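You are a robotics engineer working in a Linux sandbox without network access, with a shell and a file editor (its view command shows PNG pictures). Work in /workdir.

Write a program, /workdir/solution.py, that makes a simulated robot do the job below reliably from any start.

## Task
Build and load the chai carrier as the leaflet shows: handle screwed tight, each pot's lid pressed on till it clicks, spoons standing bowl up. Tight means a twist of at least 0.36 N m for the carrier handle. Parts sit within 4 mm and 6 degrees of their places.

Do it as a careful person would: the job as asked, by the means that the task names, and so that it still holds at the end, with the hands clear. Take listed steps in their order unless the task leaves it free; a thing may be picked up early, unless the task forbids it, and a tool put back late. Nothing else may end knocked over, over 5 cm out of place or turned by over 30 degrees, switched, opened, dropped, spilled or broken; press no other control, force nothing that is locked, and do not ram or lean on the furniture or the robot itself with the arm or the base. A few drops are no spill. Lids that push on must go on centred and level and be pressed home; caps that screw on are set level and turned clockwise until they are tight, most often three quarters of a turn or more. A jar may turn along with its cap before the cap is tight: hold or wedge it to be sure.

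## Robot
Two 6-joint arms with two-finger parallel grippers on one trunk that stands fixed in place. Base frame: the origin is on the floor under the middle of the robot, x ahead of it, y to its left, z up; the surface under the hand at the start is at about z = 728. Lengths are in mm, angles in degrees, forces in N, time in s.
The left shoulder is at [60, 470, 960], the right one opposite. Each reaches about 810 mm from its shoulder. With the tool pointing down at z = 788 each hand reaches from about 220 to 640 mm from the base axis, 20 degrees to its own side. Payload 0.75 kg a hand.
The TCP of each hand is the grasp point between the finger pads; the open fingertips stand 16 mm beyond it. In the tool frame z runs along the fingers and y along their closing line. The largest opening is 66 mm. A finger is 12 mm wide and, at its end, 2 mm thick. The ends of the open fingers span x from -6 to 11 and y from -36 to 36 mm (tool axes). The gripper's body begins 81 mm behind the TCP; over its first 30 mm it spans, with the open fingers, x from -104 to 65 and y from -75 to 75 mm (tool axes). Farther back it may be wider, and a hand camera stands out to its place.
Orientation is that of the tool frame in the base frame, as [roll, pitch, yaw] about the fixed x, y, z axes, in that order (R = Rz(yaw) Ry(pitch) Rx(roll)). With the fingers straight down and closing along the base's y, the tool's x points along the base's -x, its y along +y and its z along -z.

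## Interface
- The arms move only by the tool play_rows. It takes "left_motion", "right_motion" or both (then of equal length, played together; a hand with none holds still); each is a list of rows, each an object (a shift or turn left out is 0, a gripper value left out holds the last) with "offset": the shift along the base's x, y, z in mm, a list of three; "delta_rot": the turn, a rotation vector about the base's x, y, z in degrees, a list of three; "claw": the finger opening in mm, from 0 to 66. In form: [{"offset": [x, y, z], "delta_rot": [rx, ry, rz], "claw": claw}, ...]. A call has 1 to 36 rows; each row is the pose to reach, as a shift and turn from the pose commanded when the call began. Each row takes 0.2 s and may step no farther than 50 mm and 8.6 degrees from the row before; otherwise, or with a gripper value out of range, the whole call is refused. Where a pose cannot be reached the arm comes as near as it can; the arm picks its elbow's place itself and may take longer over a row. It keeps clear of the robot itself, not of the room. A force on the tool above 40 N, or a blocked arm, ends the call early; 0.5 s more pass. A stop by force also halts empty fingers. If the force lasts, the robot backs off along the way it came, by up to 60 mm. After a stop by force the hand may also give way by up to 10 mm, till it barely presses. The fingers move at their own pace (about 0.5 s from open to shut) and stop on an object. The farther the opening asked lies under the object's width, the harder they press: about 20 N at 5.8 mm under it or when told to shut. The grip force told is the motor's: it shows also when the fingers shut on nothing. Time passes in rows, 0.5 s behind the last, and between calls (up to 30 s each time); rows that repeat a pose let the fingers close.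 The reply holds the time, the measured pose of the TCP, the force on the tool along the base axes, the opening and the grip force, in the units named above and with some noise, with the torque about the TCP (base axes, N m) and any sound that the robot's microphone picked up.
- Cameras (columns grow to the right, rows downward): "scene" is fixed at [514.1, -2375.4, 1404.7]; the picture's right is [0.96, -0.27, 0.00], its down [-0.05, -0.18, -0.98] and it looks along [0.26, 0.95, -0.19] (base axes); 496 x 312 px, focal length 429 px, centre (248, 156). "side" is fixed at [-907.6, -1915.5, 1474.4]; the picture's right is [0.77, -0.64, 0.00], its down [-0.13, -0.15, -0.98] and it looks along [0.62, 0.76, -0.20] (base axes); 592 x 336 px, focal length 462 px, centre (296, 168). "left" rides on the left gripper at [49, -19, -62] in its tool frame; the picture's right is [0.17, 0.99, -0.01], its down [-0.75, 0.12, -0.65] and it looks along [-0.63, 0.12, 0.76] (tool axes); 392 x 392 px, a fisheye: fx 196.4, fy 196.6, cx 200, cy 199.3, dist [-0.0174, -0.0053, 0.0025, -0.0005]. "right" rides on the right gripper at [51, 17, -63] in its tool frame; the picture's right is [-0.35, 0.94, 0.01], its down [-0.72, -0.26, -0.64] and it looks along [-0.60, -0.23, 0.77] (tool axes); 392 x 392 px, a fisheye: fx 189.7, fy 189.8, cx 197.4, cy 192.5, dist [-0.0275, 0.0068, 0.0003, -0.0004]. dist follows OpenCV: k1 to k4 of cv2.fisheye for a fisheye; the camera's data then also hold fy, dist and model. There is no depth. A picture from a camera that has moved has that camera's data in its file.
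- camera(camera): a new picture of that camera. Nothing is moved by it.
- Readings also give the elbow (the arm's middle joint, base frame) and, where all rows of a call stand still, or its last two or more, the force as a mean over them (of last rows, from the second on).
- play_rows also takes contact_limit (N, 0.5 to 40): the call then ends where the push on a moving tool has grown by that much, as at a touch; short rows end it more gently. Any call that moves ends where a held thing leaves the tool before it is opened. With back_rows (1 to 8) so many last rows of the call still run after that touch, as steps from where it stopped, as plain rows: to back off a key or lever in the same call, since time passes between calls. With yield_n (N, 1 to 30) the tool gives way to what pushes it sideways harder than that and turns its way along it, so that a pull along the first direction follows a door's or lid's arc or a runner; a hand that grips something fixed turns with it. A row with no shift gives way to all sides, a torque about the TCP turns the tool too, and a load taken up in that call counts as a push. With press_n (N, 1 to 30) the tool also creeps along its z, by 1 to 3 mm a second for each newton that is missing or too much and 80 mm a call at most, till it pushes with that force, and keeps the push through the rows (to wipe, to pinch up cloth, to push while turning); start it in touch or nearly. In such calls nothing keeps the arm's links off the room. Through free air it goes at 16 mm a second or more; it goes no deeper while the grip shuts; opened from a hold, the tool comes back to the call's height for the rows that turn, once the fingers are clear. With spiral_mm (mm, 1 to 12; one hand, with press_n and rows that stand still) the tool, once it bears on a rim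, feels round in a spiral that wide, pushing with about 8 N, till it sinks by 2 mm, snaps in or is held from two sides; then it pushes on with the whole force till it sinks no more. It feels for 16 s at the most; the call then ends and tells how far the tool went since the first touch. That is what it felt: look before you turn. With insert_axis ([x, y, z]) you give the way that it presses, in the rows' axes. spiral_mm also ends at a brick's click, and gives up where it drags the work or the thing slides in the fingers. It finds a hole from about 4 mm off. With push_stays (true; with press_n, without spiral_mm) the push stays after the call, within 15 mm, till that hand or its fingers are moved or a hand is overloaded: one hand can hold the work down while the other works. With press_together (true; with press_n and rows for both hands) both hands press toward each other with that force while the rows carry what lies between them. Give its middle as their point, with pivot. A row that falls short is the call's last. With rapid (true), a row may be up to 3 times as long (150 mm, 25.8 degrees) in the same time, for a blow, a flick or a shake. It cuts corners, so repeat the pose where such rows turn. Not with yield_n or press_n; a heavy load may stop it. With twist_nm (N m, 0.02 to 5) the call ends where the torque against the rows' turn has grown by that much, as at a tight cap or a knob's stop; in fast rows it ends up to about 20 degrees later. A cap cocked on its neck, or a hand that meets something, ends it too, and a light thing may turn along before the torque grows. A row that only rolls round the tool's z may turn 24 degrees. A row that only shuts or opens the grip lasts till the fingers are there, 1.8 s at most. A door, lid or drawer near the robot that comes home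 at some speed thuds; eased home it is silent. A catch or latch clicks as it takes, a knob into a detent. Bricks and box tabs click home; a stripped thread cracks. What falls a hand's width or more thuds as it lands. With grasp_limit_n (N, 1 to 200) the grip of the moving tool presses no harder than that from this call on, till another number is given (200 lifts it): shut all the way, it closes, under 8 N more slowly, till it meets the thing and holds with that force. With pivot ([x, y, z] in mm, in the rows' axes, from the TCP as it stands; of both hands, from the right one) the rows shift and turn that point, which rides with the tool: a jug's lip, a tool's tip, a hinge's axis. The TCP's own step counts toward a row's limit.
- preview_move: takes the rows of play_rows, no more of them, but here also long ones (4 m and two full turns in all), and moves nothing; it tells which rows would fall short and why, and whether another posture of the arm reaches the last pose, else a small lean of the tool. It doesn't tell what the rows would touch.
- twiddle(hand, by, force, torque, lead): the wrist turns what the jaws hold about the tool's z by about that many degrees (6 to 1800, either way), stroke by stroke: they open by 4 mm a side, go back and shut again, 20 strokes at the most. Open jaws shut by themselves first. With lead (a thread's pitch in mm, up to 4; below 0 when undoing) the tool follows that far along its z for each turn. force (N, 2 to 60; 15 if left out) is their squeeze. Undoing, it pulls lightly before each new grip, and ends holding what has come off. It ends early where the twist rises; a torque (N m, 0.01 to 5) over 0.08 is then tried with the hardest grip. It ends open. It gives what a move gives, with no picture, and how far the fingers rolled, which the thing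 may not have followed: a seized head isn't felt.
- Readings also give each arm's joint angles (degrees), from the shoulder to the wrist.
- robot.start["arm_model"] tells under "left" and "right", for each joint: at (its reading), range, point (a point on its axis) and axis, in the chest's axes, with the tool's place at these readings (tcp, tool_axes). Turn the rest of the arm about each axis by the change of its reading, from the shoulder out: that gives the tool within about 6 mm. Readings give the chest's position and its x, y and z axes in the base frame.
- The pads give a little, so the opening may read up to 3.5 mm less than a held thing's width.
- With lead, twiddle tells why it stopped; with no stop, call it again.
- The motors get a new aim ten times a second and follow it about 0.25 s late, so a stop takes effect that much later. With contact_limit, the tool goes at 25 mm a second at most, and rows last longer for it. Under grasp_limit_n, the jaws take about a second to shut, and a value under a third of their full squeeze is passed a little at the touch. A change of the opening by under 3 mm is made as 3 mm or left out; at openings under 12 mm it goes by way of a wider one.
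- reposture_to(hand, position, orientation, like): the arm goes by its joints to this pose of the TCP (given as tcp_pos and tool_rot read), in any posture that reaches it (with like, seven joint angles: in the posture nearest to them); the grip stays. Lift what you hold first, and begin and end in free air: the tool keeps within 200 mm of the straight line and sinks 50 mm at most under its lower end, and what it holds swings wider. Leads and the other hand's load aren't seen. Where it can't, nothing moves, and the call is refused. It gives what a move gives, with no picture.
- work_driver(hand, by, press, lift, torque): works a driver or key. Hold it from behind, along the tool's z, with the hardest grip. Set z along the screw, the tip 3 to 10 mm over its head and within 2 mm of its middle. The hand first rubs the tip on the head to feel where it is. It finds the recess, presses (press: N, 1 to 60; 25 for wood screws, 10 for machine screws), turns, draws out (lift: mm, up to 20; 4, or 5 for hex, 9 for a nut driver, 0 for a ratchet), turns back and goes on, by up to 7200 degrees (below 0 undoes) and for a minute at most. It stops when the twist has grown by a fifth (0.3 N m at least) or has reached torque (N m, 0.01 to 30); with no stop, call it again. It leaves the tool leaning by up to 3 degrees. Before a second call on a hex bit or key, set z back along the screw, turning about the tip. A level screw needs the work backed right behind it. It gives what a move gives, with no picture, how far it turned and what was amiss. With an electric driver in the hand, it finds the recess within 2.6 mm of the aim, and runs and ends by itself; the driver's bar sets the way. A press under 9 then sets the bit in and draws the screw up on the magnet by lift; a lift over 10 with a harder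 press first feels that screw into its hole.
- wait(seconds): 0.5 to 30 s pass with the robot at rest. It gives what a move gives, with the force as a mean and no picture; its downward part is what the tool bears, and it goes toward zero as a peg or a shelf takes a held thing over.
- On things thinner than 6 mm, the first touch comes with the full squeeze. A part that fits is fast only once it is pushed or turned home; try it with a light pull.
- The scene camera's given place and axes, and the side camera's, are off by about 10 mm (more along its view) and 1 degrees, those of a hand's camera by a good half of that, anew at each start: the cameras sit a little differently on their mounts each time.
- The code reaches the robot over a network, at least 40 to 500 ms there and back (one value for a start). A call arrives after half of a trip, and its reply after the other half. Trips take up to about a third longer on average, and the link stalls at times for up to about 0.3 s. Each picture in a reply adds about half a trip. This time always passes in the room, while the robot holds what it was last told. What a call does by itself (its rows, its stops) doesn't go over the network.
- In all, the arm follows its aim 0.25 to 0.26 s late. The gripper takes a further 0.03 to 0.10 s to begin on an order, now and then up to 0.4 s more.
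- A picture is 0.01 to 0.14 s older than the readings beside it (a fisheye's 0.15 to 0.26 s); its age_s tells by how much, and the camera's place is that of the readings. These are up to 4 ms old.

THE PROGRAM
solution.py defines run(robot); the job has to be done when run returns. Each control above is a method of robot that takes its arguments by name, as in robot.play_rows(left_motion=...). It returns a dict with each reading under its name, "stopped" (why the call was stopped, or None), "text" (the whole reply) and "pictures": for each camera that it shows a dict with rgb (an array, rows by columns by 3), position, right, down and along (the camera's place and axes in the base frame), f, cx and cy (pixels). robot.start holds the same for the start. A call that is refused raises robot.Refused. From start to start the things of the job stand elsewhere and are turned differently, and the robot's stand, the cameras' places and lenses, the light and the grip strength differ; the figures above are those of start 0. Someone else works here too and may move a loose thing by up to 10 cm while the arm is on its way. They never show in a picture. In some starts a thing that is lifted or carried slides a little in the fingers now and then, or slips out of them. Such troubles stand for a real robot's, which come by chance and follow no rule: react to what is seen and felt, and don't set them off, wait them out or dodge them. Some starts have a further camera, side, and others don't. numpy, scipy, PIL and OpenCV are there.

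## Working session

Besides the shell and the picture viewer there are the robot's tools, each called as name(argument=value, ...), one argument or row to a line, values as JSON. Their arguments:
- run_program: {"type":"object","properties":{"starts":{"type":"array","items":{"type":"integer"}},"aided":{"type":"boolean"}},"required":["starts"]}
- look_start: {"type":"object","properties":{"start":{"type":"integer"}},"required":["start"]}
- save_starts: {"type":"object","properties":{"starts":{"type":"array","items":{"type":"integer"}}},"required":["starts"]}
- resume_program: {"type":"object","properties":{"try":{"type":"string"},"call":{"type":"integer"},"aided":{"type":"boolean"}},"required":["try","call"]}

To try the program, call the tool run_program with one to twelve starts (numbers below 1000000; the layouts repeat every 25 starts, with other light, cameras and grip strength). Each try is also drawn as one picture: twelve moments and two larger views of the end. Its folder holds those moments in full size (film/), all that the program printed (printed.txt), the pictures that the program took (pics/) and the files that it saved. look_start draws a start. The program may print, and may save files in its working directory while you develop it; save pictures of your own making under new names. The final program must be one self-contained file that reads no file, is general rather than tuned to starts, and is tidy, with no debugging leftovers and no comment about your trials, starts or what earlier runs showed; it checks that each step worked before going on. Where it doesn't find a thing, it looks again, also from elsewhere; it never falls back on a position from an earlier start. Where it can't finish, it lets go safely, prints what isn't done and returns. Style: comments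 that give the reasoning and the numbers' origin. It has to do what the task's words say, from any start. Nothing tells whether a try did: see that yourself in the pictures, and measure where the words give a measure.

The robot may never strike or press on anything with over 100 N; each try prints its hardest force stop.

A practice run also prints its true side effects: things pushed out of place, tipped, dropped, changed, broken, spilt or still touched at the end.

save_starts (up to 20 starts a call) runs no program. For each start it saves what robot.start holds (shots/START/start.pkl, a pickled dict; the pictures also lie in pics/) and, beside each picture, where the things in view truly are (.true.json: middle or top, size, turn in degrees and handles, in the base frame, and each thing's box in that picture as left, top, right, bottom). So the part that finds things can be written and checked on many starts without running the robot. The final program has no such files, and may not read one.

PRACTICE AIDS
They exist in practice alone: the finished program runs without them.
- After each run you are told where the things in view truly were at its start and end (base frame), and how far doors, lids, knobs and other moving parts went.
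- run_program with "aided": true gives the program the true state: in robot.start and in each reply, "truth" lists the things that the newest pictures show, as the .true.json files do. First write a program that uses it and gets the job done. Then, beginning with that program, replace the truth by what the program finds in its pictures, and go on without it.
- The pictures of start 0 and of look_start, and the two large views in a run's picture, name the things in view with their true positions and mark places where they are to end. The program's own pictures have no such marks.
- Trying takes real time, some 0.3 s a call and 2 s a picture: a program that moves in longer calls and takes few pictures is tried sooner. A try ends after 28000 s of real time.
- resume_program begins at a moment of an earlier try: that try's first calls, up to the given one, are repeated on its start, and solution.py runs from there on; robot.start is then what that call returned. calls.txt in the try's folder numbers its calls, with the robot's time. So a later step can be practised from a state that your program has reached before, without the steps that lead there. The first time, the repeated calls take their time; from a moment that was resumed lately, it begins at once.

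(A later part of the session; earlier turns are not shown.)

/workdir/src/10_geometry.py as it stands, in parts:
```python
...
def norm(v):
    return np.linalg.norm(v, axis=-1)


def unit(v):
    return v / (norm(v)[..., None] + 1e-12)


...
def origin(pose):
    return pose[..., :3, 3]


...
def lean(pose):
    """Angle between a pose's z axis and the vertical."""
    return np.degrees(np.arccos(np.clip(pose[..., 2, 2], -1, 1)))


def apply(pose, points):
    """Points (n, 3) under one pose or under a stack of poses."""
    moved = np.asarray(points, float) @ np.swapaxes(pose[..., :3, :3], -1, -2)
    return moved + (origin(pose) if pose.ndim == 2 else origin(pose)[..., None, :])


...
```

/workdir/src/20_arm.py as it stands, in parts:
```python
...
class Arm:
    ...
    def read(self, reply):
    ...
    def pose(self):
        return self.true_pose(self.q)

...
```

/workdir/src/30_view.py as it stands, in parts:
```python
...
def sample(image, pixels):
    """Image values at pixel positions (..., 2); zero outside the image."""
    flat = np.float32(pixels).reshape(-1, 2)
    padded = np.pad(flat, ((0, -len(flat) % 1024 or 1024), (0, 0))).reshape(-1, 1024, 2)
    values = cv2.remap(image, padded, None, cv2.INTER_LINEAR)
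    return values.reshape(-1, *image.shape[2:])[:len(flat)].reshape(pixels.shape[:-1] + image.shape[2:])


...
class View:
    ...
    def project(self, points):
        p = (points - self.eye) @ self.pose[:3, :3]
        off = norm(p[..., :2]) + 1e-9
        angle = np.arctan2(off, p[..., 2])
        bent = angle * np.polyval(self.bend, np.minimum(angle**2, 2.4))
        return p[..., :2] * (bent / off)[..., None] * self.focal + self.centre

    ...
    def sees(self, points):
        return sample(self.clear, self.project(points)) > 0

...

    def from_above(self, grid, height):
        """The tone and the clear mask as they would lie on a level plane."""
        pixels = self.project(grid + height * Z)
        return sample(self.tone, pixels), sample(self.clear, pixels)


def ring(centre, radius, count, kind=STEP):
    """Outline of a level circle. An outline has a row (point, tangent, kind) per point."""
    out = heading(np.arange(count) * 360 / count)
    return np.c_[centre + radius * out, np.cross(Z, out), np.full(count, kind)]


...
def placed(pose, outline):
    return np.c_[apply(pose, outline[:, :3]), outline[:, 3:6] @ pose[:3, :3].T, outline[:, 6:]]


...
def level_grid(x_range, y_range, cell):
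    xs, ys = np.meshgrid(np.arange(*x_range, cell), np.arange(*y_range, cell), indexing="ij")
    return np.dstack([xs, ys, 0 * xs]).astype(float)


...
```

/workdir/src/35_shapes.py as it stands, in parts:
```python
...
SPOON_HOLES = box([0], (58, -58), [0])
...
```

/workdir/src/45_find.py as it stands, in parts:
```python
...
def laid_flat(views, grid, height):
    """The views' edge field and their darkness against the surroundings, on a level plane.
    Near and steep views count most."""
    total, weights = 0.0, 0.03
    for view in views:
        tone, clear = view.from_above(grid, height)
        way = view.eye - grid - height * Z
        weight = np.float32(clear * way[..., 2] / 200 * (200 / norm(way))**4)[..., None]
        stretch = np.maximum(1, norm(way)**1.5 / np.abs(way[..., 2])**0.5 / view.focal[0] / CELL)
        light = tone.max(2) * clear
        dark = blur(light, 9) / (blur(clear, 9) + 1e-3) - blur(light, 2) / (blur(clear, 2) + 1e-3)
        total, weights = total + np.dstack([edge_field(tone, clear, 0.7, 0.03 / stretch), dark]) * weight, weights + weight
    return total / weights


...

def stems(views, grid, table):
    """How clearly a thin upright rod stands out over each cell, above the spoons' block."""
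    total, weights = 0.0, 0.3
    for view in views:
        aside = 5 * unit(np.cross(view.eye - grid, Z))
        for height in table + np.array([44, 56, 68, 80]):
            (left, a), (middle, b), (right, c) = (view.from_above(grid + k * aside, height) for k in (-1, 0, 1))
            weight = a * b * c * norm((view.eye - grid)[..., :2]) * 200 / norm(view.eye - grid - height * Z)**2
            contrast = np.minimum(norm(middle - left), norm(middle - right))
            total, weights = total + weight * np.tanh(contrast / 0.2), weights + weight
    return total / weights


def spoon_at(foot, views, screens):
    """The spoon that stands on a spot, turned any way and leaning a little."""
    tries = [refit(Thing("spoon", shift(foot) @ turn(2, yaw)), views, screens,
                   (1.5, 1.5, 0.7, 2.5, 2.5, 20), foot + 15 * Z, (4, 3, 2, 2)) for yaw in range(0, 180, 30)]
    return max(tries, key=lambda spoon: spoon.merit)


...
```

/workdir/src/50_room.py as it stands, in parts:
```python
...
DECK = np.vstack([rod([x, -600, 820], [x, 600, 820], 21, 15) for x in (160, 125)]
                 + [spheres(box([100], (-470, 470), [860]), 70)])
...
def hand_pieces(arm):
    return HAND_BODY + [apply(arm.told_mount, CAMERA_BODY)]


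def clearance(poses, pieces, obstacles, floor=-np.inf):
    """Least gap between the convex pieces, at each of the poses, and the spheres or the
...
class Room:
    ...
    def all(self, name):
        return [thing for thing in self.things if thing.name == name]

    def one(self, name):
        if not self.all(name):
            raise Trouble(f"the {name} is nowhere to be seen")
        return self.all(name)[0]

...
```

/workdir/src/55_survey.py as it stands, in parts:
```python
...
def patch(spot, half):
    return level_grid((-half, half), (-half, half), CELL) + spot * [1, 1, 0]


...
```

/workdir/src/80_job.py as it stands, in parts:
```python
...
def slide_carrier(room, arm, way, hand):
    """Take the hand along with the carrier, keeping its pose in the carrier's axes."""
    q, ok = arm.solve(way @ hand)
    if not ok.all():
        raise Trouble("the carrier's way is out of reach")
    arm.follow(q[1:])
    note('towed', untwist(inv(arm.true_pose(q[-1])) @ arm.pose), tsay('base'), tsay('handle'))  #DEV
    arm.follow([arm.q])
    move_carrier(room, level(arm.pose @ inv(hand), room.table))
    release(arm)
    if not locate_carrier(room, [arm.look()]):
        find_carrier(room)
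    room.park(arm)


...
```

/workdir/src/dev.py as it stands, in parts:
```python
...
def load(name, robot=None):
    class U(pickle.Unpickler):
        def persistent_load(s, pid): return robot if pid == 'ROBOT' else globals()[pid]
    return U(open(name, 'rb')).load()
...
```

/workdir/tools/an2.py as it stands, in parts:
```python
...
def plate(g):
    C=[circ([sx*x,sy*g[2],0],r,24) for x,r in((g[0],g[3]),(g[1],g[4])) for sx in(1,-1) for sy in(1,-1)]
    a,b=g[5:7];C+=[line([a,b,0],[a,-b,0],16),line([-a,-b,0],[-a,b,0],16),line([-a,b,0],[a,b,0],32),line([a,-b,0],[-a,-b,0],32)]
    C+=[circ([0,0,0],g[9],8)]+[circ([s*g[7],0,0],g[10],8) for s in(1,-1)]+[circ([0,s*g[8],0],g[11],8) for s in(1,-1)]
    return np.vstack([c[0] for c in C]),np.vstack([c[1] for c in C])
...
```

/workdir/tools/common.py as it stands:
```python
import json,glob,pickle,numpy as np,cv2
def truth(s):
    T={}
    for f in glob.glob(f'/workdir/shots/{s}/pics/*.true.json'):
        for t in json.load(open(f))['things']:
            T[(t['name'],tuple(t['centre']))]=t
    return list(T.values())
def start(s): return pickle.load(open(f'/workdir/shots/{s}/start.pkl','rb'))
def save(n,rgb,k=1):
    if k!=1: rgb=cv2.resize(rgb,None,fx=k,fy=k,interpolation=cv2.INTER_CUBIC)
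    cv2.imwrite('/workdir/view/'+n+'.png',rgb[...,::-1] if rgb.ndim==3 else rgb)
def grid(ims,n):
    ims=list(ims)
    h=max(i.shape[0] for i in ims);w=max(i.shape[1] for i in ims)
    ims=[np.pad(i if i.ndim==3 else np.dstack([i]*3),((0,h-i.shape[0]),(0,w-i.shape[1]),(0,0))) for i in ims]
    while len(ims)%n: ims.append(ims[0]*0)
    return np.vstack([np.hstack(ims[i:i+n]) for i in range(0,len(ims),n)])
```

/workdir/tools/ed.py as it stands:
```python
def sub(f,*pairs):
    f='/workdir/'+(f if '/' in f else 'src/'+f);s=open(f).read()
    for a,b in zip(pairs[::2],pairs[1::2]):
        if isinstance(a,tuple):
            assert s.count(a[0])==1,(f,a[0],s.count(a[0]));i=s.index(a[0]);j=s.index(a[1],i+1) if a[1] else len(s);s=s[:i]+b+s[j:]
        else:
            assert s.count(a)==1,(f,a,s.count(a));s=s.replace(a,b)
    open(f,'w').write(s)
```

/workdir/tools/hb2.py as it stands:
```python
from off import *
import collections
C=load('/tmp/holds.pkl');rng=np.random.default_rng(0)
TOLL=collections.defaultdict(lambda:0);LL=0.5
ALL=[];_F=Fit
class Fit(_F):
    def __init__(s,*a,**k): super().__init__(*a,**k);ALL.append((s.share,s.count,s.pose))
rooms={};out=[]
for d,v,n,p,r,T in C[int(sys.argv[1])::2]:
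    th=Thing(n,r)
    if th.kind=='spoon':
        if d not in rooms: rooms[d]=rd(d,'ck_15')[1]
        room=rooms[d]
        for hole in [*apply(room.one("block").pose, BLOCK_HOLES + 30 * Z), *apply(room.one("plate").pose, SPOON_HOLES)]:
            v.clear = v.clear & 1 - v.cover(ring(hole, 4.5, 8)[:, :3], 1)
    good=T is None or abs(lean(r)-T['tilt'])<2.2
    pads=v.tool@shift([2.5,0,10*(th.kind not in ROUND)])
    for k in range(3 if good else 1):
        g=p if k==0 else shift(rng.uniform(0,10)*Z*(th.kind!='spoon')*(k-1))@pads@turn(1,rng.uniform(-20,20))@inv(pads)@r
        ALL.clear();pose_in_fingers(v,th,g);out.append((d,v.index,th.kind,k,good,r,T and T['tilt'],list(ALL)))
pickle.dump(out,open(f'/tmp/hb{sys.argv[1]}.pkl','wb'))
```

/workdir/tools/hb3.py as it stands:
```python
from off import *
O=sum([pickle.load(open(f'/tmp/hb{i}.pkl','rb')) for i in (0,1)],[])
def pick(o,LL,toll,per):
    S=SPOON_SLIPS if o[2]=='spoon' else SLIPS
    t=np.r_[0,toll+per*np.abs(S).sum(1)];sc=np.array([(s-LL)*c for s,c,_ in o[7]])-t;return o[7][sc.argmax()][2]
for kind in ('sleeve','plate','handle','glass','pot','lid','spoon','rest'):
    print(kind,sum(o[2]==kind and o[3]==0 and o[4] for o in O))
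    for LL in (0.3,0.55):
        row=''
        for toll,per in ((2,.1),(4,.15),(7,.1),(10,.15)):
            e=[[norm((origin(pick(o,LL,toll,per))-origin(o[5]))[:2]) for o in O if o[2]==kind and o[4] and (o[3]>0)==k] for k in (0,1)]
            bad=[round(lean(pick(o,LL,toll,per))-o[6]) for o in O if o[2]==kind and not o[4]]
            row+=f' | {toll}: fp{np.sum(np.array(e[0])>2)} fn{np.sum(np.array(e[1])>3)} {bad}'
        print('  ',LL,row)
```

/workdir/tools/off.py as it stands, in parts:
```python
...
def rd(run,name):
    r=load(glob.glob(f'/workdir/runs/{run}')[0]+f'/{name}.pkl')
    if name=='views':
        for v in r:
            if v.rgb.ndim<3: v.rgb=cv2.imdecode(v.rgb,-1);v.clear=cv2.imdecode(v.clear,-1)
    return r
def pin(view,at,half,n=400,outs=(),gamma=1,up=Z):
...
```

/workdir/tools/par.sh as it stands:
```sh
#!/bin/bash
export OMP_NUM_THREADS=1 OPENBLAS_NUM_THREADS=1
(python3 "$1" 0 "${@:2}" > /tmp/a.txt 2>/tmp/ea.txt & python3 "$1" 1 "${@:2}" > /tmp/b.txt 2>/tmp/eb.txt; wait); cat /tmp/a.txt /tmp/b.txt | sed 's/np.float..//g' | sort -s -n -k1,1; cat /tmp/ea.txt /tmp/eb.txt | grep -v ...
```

```bash
cd /workdir/tools; sed -i "s/^from off import \*/exec(open('off.py').read())/" hb2.py; time ./par.sh hb2.py; python3 hb3.py
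```

```text
sleeve 13
   0.3  | 2: fp1 fn6 [3] | 4: fp0 fn5 [3] | 7: fp0 fn6 [-1] | 10: fp0 fn5 [-1]
   0.55  | 2: fp0 fn5 [3] | 4: fp0 fn5 [-1] | 7: fp0 fn5 [-1] | 10: fp0 fn6 [-1]
plate 9
   0.3  | 2: fp0 fn0 [1] | 4: fp0 fn0 [1] | 7: fp0 fn0 [1] | 10: fp0 fn0 [1]
   0.55  | 2: fp0 fn0 [1] | 4: fp0 fn0 [1] | 7: fp0 fn0 [1] | 10: fp0 fn0 [1]
handle 8
   0.3  | 2: fp0 fn1 [1, 1] | 4: fp0 fn1 [1, 1] | 7: fp0 fn1 [1, -11] | 10: fp0 fn1 [-13, -11]
   0.55  | 2: fp0 fn0 [1, 1] | 4: fp0 fn0 [1, 1] | 7: fp0 fn0 [1, -11] | 10: fp0 fn0 [-13, -11]
glass 52
   0.3  | 2: fp1 fn0 [] | 4: fp1 fn2 [] | 7: fp0 fn0 [] | 10: fp0 fn2 []
   0.55  | 2: fp0 fn0 [] | 4: fp0 fn1 [] | 7: fp0 fn0 [] | 10: fp0 fn1 []
pot 22
   0.3  | 2: fp0 fn1 [] | 4: fp0 fn0 [] | 7: fp0 fn2 [] | 10: fp0 fn1 []
   0.55  | 2: fp0 fn0 [] | 4: fp0 fn0 [] | 7: fp0 fn1 [] | 10: fp0 fn1 []
lid 29
   0.3  | 2: fp0 fn0 [1, -11, -11, -1, -17, -8] | 4: fp0 fn0 [1, -13, -14, -1, -17, -9] | 7: fp0 fn0 [1, -13, -14, -1, -17, -13] | 10: fp0 fn0 [1, -13, -14, -5, -17, -13]
   0.55  | 2: fp0 fn0 [1, -11, -11, -1, -17, -8] | 4: fp0 fn0 [1, -11, -14, -1, -17, -8] | 7: fp0 fn0 [1, -13, -14, -1, -17, -13] | 10: fp0 fn0 [1, -13, -14, -5, -17, -13]
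spoon 16
   0.3  | 2: fp2 fn4 [-8, -5, -5] | 4: fp2 fn4 [-8, -17, -15] | 7: fp1 fn4 [-8, -17, -15] | 10: fp1 fn5 [-8, -17, -15]
   0.55  | 2: fp2 fn4 [-8, -17, -5] | 4: fp2 fn4 [-8, -17, -15] | 7: fp1 fn4 [-8, -17, -15] | 10: fp1 fn5 [-8, -17, -15]
rest 28
   0.3  | 2: fp0 fn1 [] | 4: fp0 fn1 [] | 7: fp0 fn1 [] | 10: fp0 fn1 []
   0.55  | 2: fp0 fn1 [] | 4: fp0 fn1 [] | 7: fp0 fn1 [] | 10: fp0 fn1 []
real	0m32.168s
user	1m3.000s
sys	0m0.473s
```

```bash
cd /workdir/tools; cat > x.py <<'E'
exec(open('hb3.py').read().split('for kind')[0])
C={(c[0],c[1].index):c[1] for c in load('/tmp/holds.pkl')};ims=[]
for o in O:
    if o[2]=='spoon' and o[3]==0:
        p=pick(o,.55,4,.15);e=norm((origin(p)-origin(o[5]))[:2]);v=C[o[:2]]
        print(o[:2],round(e,1),' '.join(f'{(s-.55)*c:.0f}' for s,c,_ in o[7]))
        ims.append(cv2.putText(pin(v,apply(o[5],15*Z),28,260,[placed(o[5],ring(0,2.7,4)),placed(p,ring(0,2.7,4))]),f'{o[0][-1]}/{o[1]}',(5,20),0,.6,(255,0,0),2))
save('a',grid(ims,5))
E
python3 x.py
```

```text
('038_start0', 122) 0.0 29 -17 -19 -11 -11 -13 -18 -4 -1 15 15 19 26 30 30 29 -2 8 7 8 8 9 5 -2 -6 -8 -6 -7 -22 -25
('038_start0', 126) 0.0 29 -19 -22 -21 -19 -20 -19 -24 -3 14 17 15 19 30 29 29 6 6 11 9 9 3 -3 -7 -2 -3 -4 -11 -1 -9
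('038_start0', 128) 0.0 17 -7 -3 -10 -5 -5 -5 -6 -14 -19 -17 -17 16 14 17 17 17 17 17 11 10 11 -0 -5 0 -0 4 8 7 -10
('038_start0', 130) 0.3 19 -10 -11 -12 -12 -13 -17 8 4 3 -2 4 4 4 13 19 19 17 14 14 11 13 14 21 16 12 1 -24 -10 -5
('038_start3', 130) 0.0 24 10 12 11 4 8 12 10 6 9 3 16 14 11 17 24 25 8 13 11 11 11 4 9 8 -5 3 -5 -3 -6
('038_start3', 134) 14.8 13 -8 -10 -2 8 11 20 20 16 15 12 11 15 15 13 13 13 5 7 3 2 -8 3 -0 1 -5 -3 0 -8 -5
('038_start5', 107) 9.0 10 13 11 -0 -6 -3 -8 6 1 22 24 24 13 11 12 10 14 10 6 9 9 8 -6 6 -9 -12 -16 -11 -10 -4
('038_start5', 111) 0.0 19 -3 -3 -5 -2 -10 -3 -6 -4 15 11 11 16 19 20 19 21 20 -12 -9 -10 -11 -12 -16 -9 -8 -6 -5 -4 1
('038_start9', 156) 0.0 23 -3 -4 0 -2 -2 -1 -10 4 -1 1 12 8 17 23 23 23 5 5 3 4 -2 -9 -10 -17 -15 -14 -11 -8 -8
('038_start9', 160) 0.0 29 -19 -18 -17 -14 6 6 2 2 0 -0 12 29 29 29 29 9 11 13 11 4 -2 -6 -6 -8 -8 -10 -11 -0 -3
('038_start0', 123) 0.0 19 -8 -6 -2 7 -1 -2 -3 -2 3 6 -4 -4 2 1 19 20 6 5 9 9 9 -8 -15 -17 -17 -17 -17 -15 -13
('038_start0', 127) 0.0 29 -4 -3 -8 -9 -9 -10 9 8 15 12 17 19 16 28 29 28 6 9 11 11 3 -5 -10 -2 2 -1 -8 -10 -13
('038_start0', 129) 0.5 22 -5 -7 -11 -11 -10 -10 -9 -12 -11 -11 9 7 16 12 22 19 20 16 18 16 14 28 28 28 28 20 21 18 1
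('038_start3', 129) 0.0 27 3 6 8 3 -0 -2 1 1 11 16 16 16 27 27 27 6 11 11 13 13 13 5 3 -4 -4 -5 -0 2 4
('038_start3', 133) 0.0 31 -5 -6 -3 -1 2 1 -3 -5 10 20 20 17 33 33 31 31 11 15 16 16 12 3 -3 -3 -6 -9 -9 -9 4
('038_start5', 106) 0.0 22 3 -2 -0 -0 -3 -2 -9 0 6 8 6 16 22 22 22 -7 3 4 10 9 11 7 -3 -3 -7 -8 -10 -1 2
('038_start5', 110) 0.0 28 5 6 2 3 1 1 -3 -2 -4 -6 10 12 28 28 28 27 27 1 7 8 7 9 23 21 24 24 20 -8 -6
('038_start9', 157) 0.0 28 -1 -1 16 12 13 14 15 8 10 17 16 15 19 17 28 29 29 3 -3 8 10 9 -3 -8 -17 -18 -20 -20 -18
('038_start9', 161) 0.0 26 -1 -0 -0 -11 -9 17 24 23 21 17 11 6 13 27 26 24 19 5 10 11 7 -0 -5 -9 -11 -7 -4 -2 -7
```

View /workdir/view/a.png

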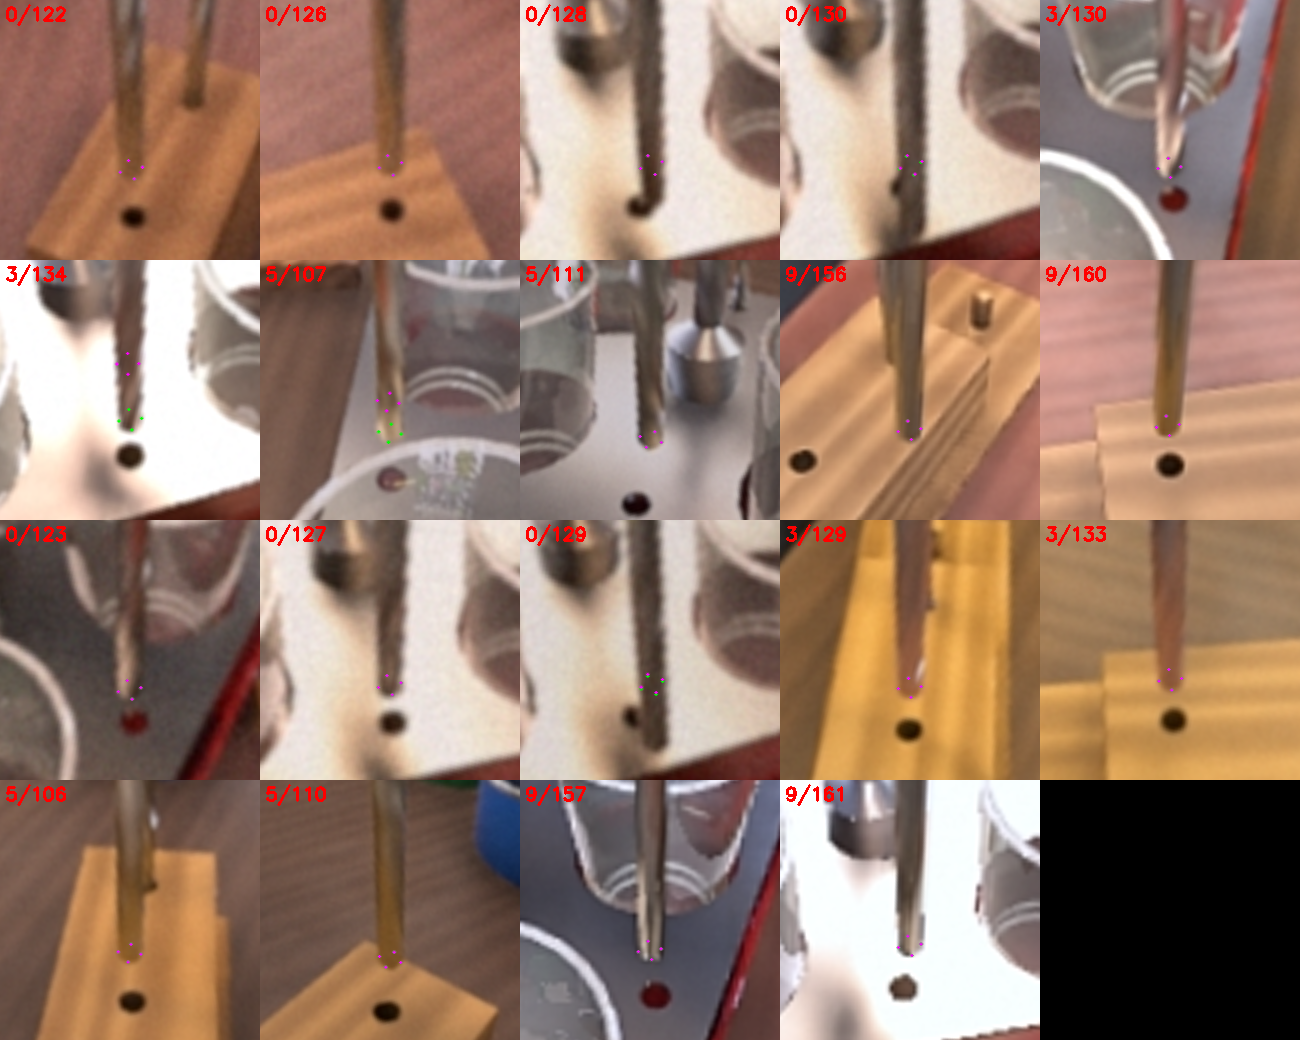

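```bash
cd /workdir/tools; cat > e.py <<'E'
from ed import sub
sub('45_find.py',('def stems(views','def spoon_at'),'''def stands_out(view, points):
    """How clearly a thin upright rod shows at each point, from 0 to 1, and if it is in view."""
    aside = 5 * unit(np.cross(view.eye - points, Z))
    (left, a), (middle, b), (right, c) = (view.tone_at(points + k * aside) for k in (-1, 0, 1))
    return np.tanh(np.minimum(norm(middle - left), norm(middle - right)) / 0.2), a * b * c


def stems(views, grid, table):
    """How clearly such a rod stands over each cell, above the spoons' block or the plate."""
    total, weights = 0.0, 0.3
    for view in views:
        for height in table + np.array([47, 58, 69, 80]):
            clearly, seen = stands_out(view, grid + height * Z)
            weight = seen * norm((view.eye - grid)[..., :2]) * 200 / norm(view.eye - grid - height * Z)**2
            total, weights = total + weight * clearly, weights + weight
    return total / weights


''','view.from_above(grid, height)','view.tone_at(grid + height * Z)')
sub('40_calib.py','view.from_above(grid, height)','view.tone_at(grid + height * Z)')
sub('30_view.py',('    def from_above','        return sample(self.tone'),'''    def tone_at(self, points):
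        """The tone at points of the room, and whether they are in clear view."""
        pixels = self.project(points)
''')
E
python3 e.py; cat > x.py <<'E'
exec(open('hb3.py').read().split('for kind')[0])
C={(c[0],c[1].index):c[1] for c in load('/tmp/holds.pkl')}
def end(v,p):
    c,s=stands_out(v,apply(p,np.outer([3,6,9,12,-7,-10,-13],Z)));return c[:4].mean()-c[4:].min()
for W in (0,15,30,45):
  res=[]
  for o in O:
    if o[2]=='spoon':
        v=C[o[:2]];t=np.r_[0,4+.15*np.abs(SPOON_SLIPS).sum(1)];sc=np.array([(s-.55)*c+W*end(v,p) for s,c,p in o[7]])-t;p=o[7][sc.argmax()][2]
        e=norm((origin(p)-origin(o[5]))[:2]);res.append((o[3]>0,o[4],e,round(lean(p)-o[6])))
        if W==30 and o[3]==0 and o[4]: print(o[:2],round(sc[0]-max(s for s,x in zip(sc,o[7]) if norm(origin(x[2])-origin(o[5]))>2)),end='; ')
  print('\n',W,'fp',sum(e>2 for k,g,e,_ in res if g and not k),'fn',sum(e>2 for k,g,e,_ in res if g and k),[l for k,g,e,l in res if not g])
E
python3 x.py
```

```text
 0 fp 2 fn 4 [-8, -17, -15]

 15 fp 1 fn 2 [-6, -5, -15]
('038_start0', 122) 24; ('038_start0', 126) 31; ('038_start3', 130) 12; ('038_start3', 134) 13; ('038_start5', 107) 1; ('038_start5', 111) 6; ('038_start9', 156) 23; ('038_start9', 160) 25; ('038_start0', 123) 20; ('038_start0', 127) 15; ('038_start3', 129) 12; ('038_start3', 133) 25; ('038_start5', 106) 4; ('038_start5', 110) 19; ('038_start9', 157) 14; ('038_start9', 161) 20; 
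 30 fp 0 fn 3 [-6, -5, 1]

 45 fp 1 fn 5 [-6, -3, 1]
```

```bash
cd /workdir/tools; cat > x.py <<'E'
from off import *
ims=[]
for s in (0,3,5,9):
    d=f'038_start{s}';n,room=rd(d,'ck_17');V=[v for v in rd(d,'views') if v.call>=n];b=room.one('base')
    A={a.side:a for a in room.arms}
    for l in rd(d,'log'):
        k=[k for k in l[3] if 'out of reach' in k]
        if k and 'body' in l[3][k[0]]:
            a=A[k[0].split()[0]];a.read(l[3]);print('deck gap',[round(clearance(a.pose[None],[p],DECK)[0]) for p in hand_pieces(a)],origin(a.pose));break
    V=[v for v in V if v.sees(apply(b.pose,SPOON_HOLES+70*Z)).all() and norm(v.eye-b.middle)<330][:7]
    for v in V:
        o=[]
        for h in (*SPOON_HOLES,[89,58,0],[-89,-58,0],[89,-58,0]):
            foot=apply(b.pose,h+5*Z);g=patch(foot,5)
            o.append(f"{stems([v],g,room.table).max():.2f}/{spoon_at(foot,[v],[t for t in room.things if t.kind!='spoon']).merit:.2f}")
        print(s,v.index,*o)
    ims+=[pin(v,b.middle+40*Z,130,390) for v in V[1:2]]
save('a',grid(ims,4))
E
python3 x.py
```

```text
deck gap [7, 30, 30, -22] [252.96  37.86 810.79]
0 136 0.83/1.65 0.52/1.19 0.00/0.14 0.03/0.22 0.78/1.02
0 137 0.79/1.58 0.62/1.04 0.41/0.50 0.04/0.25 0.84/0.96
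0 145 0.78/1.52 0.52/1.02 0.00/0.00 0.04/0.24 0.79/1.02
0 146 0.78/1.48 0.51/1.01 0.41/0.49 0.03/0.25 0.78/0.95
0 172 0.82/1.63 0.48/1.09 0.00/0.05 0.04/0.26 0.84/0.93
0 173 0.83/1.60 0.53/1.02 0.44/0.40 0.04/0.27 0.77/0.96
0 186 0.69/1.50 0.60/0.81 0.31/0.33 0.32/0.85 0.53/0.69
deck gap [28, 30, 30, -18] [268.97  35.04 809.61]
3 140 0.73/1.62 0.85/1.47 0.29/0.44 0.03/0.30 0.76/1.07
3 141 0.71/1.53 0.85/1.38 0.34/0.41 0.03/0.24 0.73/1.03
3 145 0.76/1.61 0.84/1.37 0.37/0.62 0.04/0.22 0.67/1.00
3 146 0.79/1.35 0.85/1.24 0.43/0.46 0.03/0.30 0.68/1.06
3 167 0.69/1.62 0.85/1.62 0.34/0.50 0.05/0.24 0.65/0.95
3 168 0.79/1.60 0.85/1.40 0.37/0.39 0.06/0.42 0.67/1.03
3 181 0.66/1.16 0.47/1.18 0.57/0.37 0.27/0.50 0.51/0.72
5 112 0.73/0.51 0.94/1.19 0.59/0.79 0.41/0.77 0.74/0.68
5 117 0.64/1.36 0.83/1.50 0.27/0.10 0.30/0.35 0.48/0.77
deck gap [30, 30, 30, -9] [280.34   1.19 812.88]
9 167 0.85/1.68 0.85/1.37 0.00/0.08 0.02/0.45 0.73/1.08
9 168 0.26/0.38 0.35/0.52 0.00/0.02 0.23/0.62 0.35/0.59
9 169 0.65/1.23 0.68/1.13 0.33/0.60 0.57/0.84 0.38/0.56
9 170 0.59/0.59 0.78/0.86 0.36/0.35 0.64/0.79 0.49/0.58
9 178 0.21/0.37 0.40/0.77 0.00/0.00 0.45/0.44 0.30/0.52
9 179 0.09/0.00 0.41/0.61 0.00/0.00 0.03/0.43 0.22/0.53
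9 180 0.17/0.08 0.36/0.92 0.12/0.05 0.38/0.84 0.31/0.12
```

View /workdir/view/a.png

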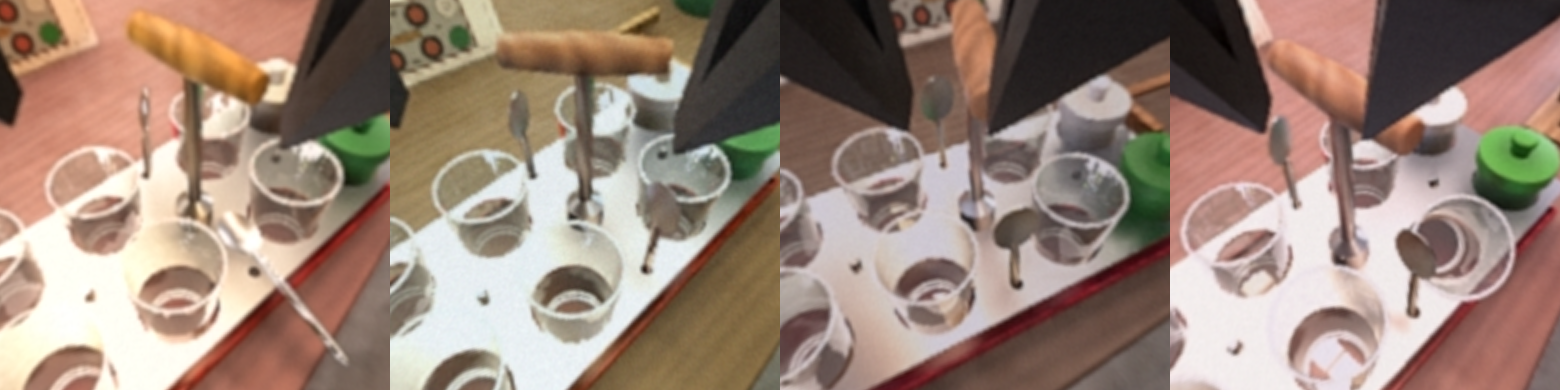

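```bash
cd /workdir/tools; cat > x.py <<'E'
from off import *
ims=[]
for d in ['037_start2']+[f'038_start{s}' for s in (0,3,5,9)]:
  V=rd(d,'views')
  for k,h in zip((16,17),SPOON_HOLES):
    try: n,room=rd(d,f'ck_{k}')
    except Exception: continue
    b=room.one('base');v=[v for v in V if v.call<=n][-1];foot=apply(b.pose,h+5*Z)
    g=level_grid((-2,2.1),(-2,2.1),1)+foot*[1,1,0];sp=spoon_at(foot,[v],[t for t in room.things if t.kind!='spoon'])
    print(d,v.index,f"{stems([v],g,room.table).max():.2f}/{sp.merit:.2f}",stands_out(v,apply(sp.pose,np.outer(range(42,80,6),Z)))[0])
    ims+=[pin(v,foot+60*Z,40,300)]
save('a',grid(ims,5))
E
python3 x.py
```

```text
037_start2 161 0.91/1.26 [0.63 0.98 1.   1.   1.   1.   0.99]
037_start2 165 0.92/1.73 [0.97 0.99 1.   1.   1.   1.   1.  ]
038_start0 124 0.73/0.91 [0.57 0.56 0.83 0.14 0.47 0.14 0.09]
038_start0 131 0.49/0.71 [0.35 0.34 0.81 0.22 0.07 0.04 0.43]
038_start3 131 0.84/1.34 [0.93 0.96 0.59 0.78 0.51 0.96 0.57]
038_start3 135 0.90/1.43 [0.98 1.   1.   1.   1.   1.   1.  ]
038_start5 108 0.61/1.03 [0.37 0.81 0.48 0.9  0.55 0.83 0.62]
038_start5 112 0.92/1.19 [1.   1.   0.98 0.98 0.99 0.99 0.24]
038_start9 158 0.87/1.53 [0.49 0.75 0.47 0.56 0.93 1.   0.92]
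038_start9 162 0.91/1.46 [0.99 1.   1.   1.   1.   1.   0.88]
```

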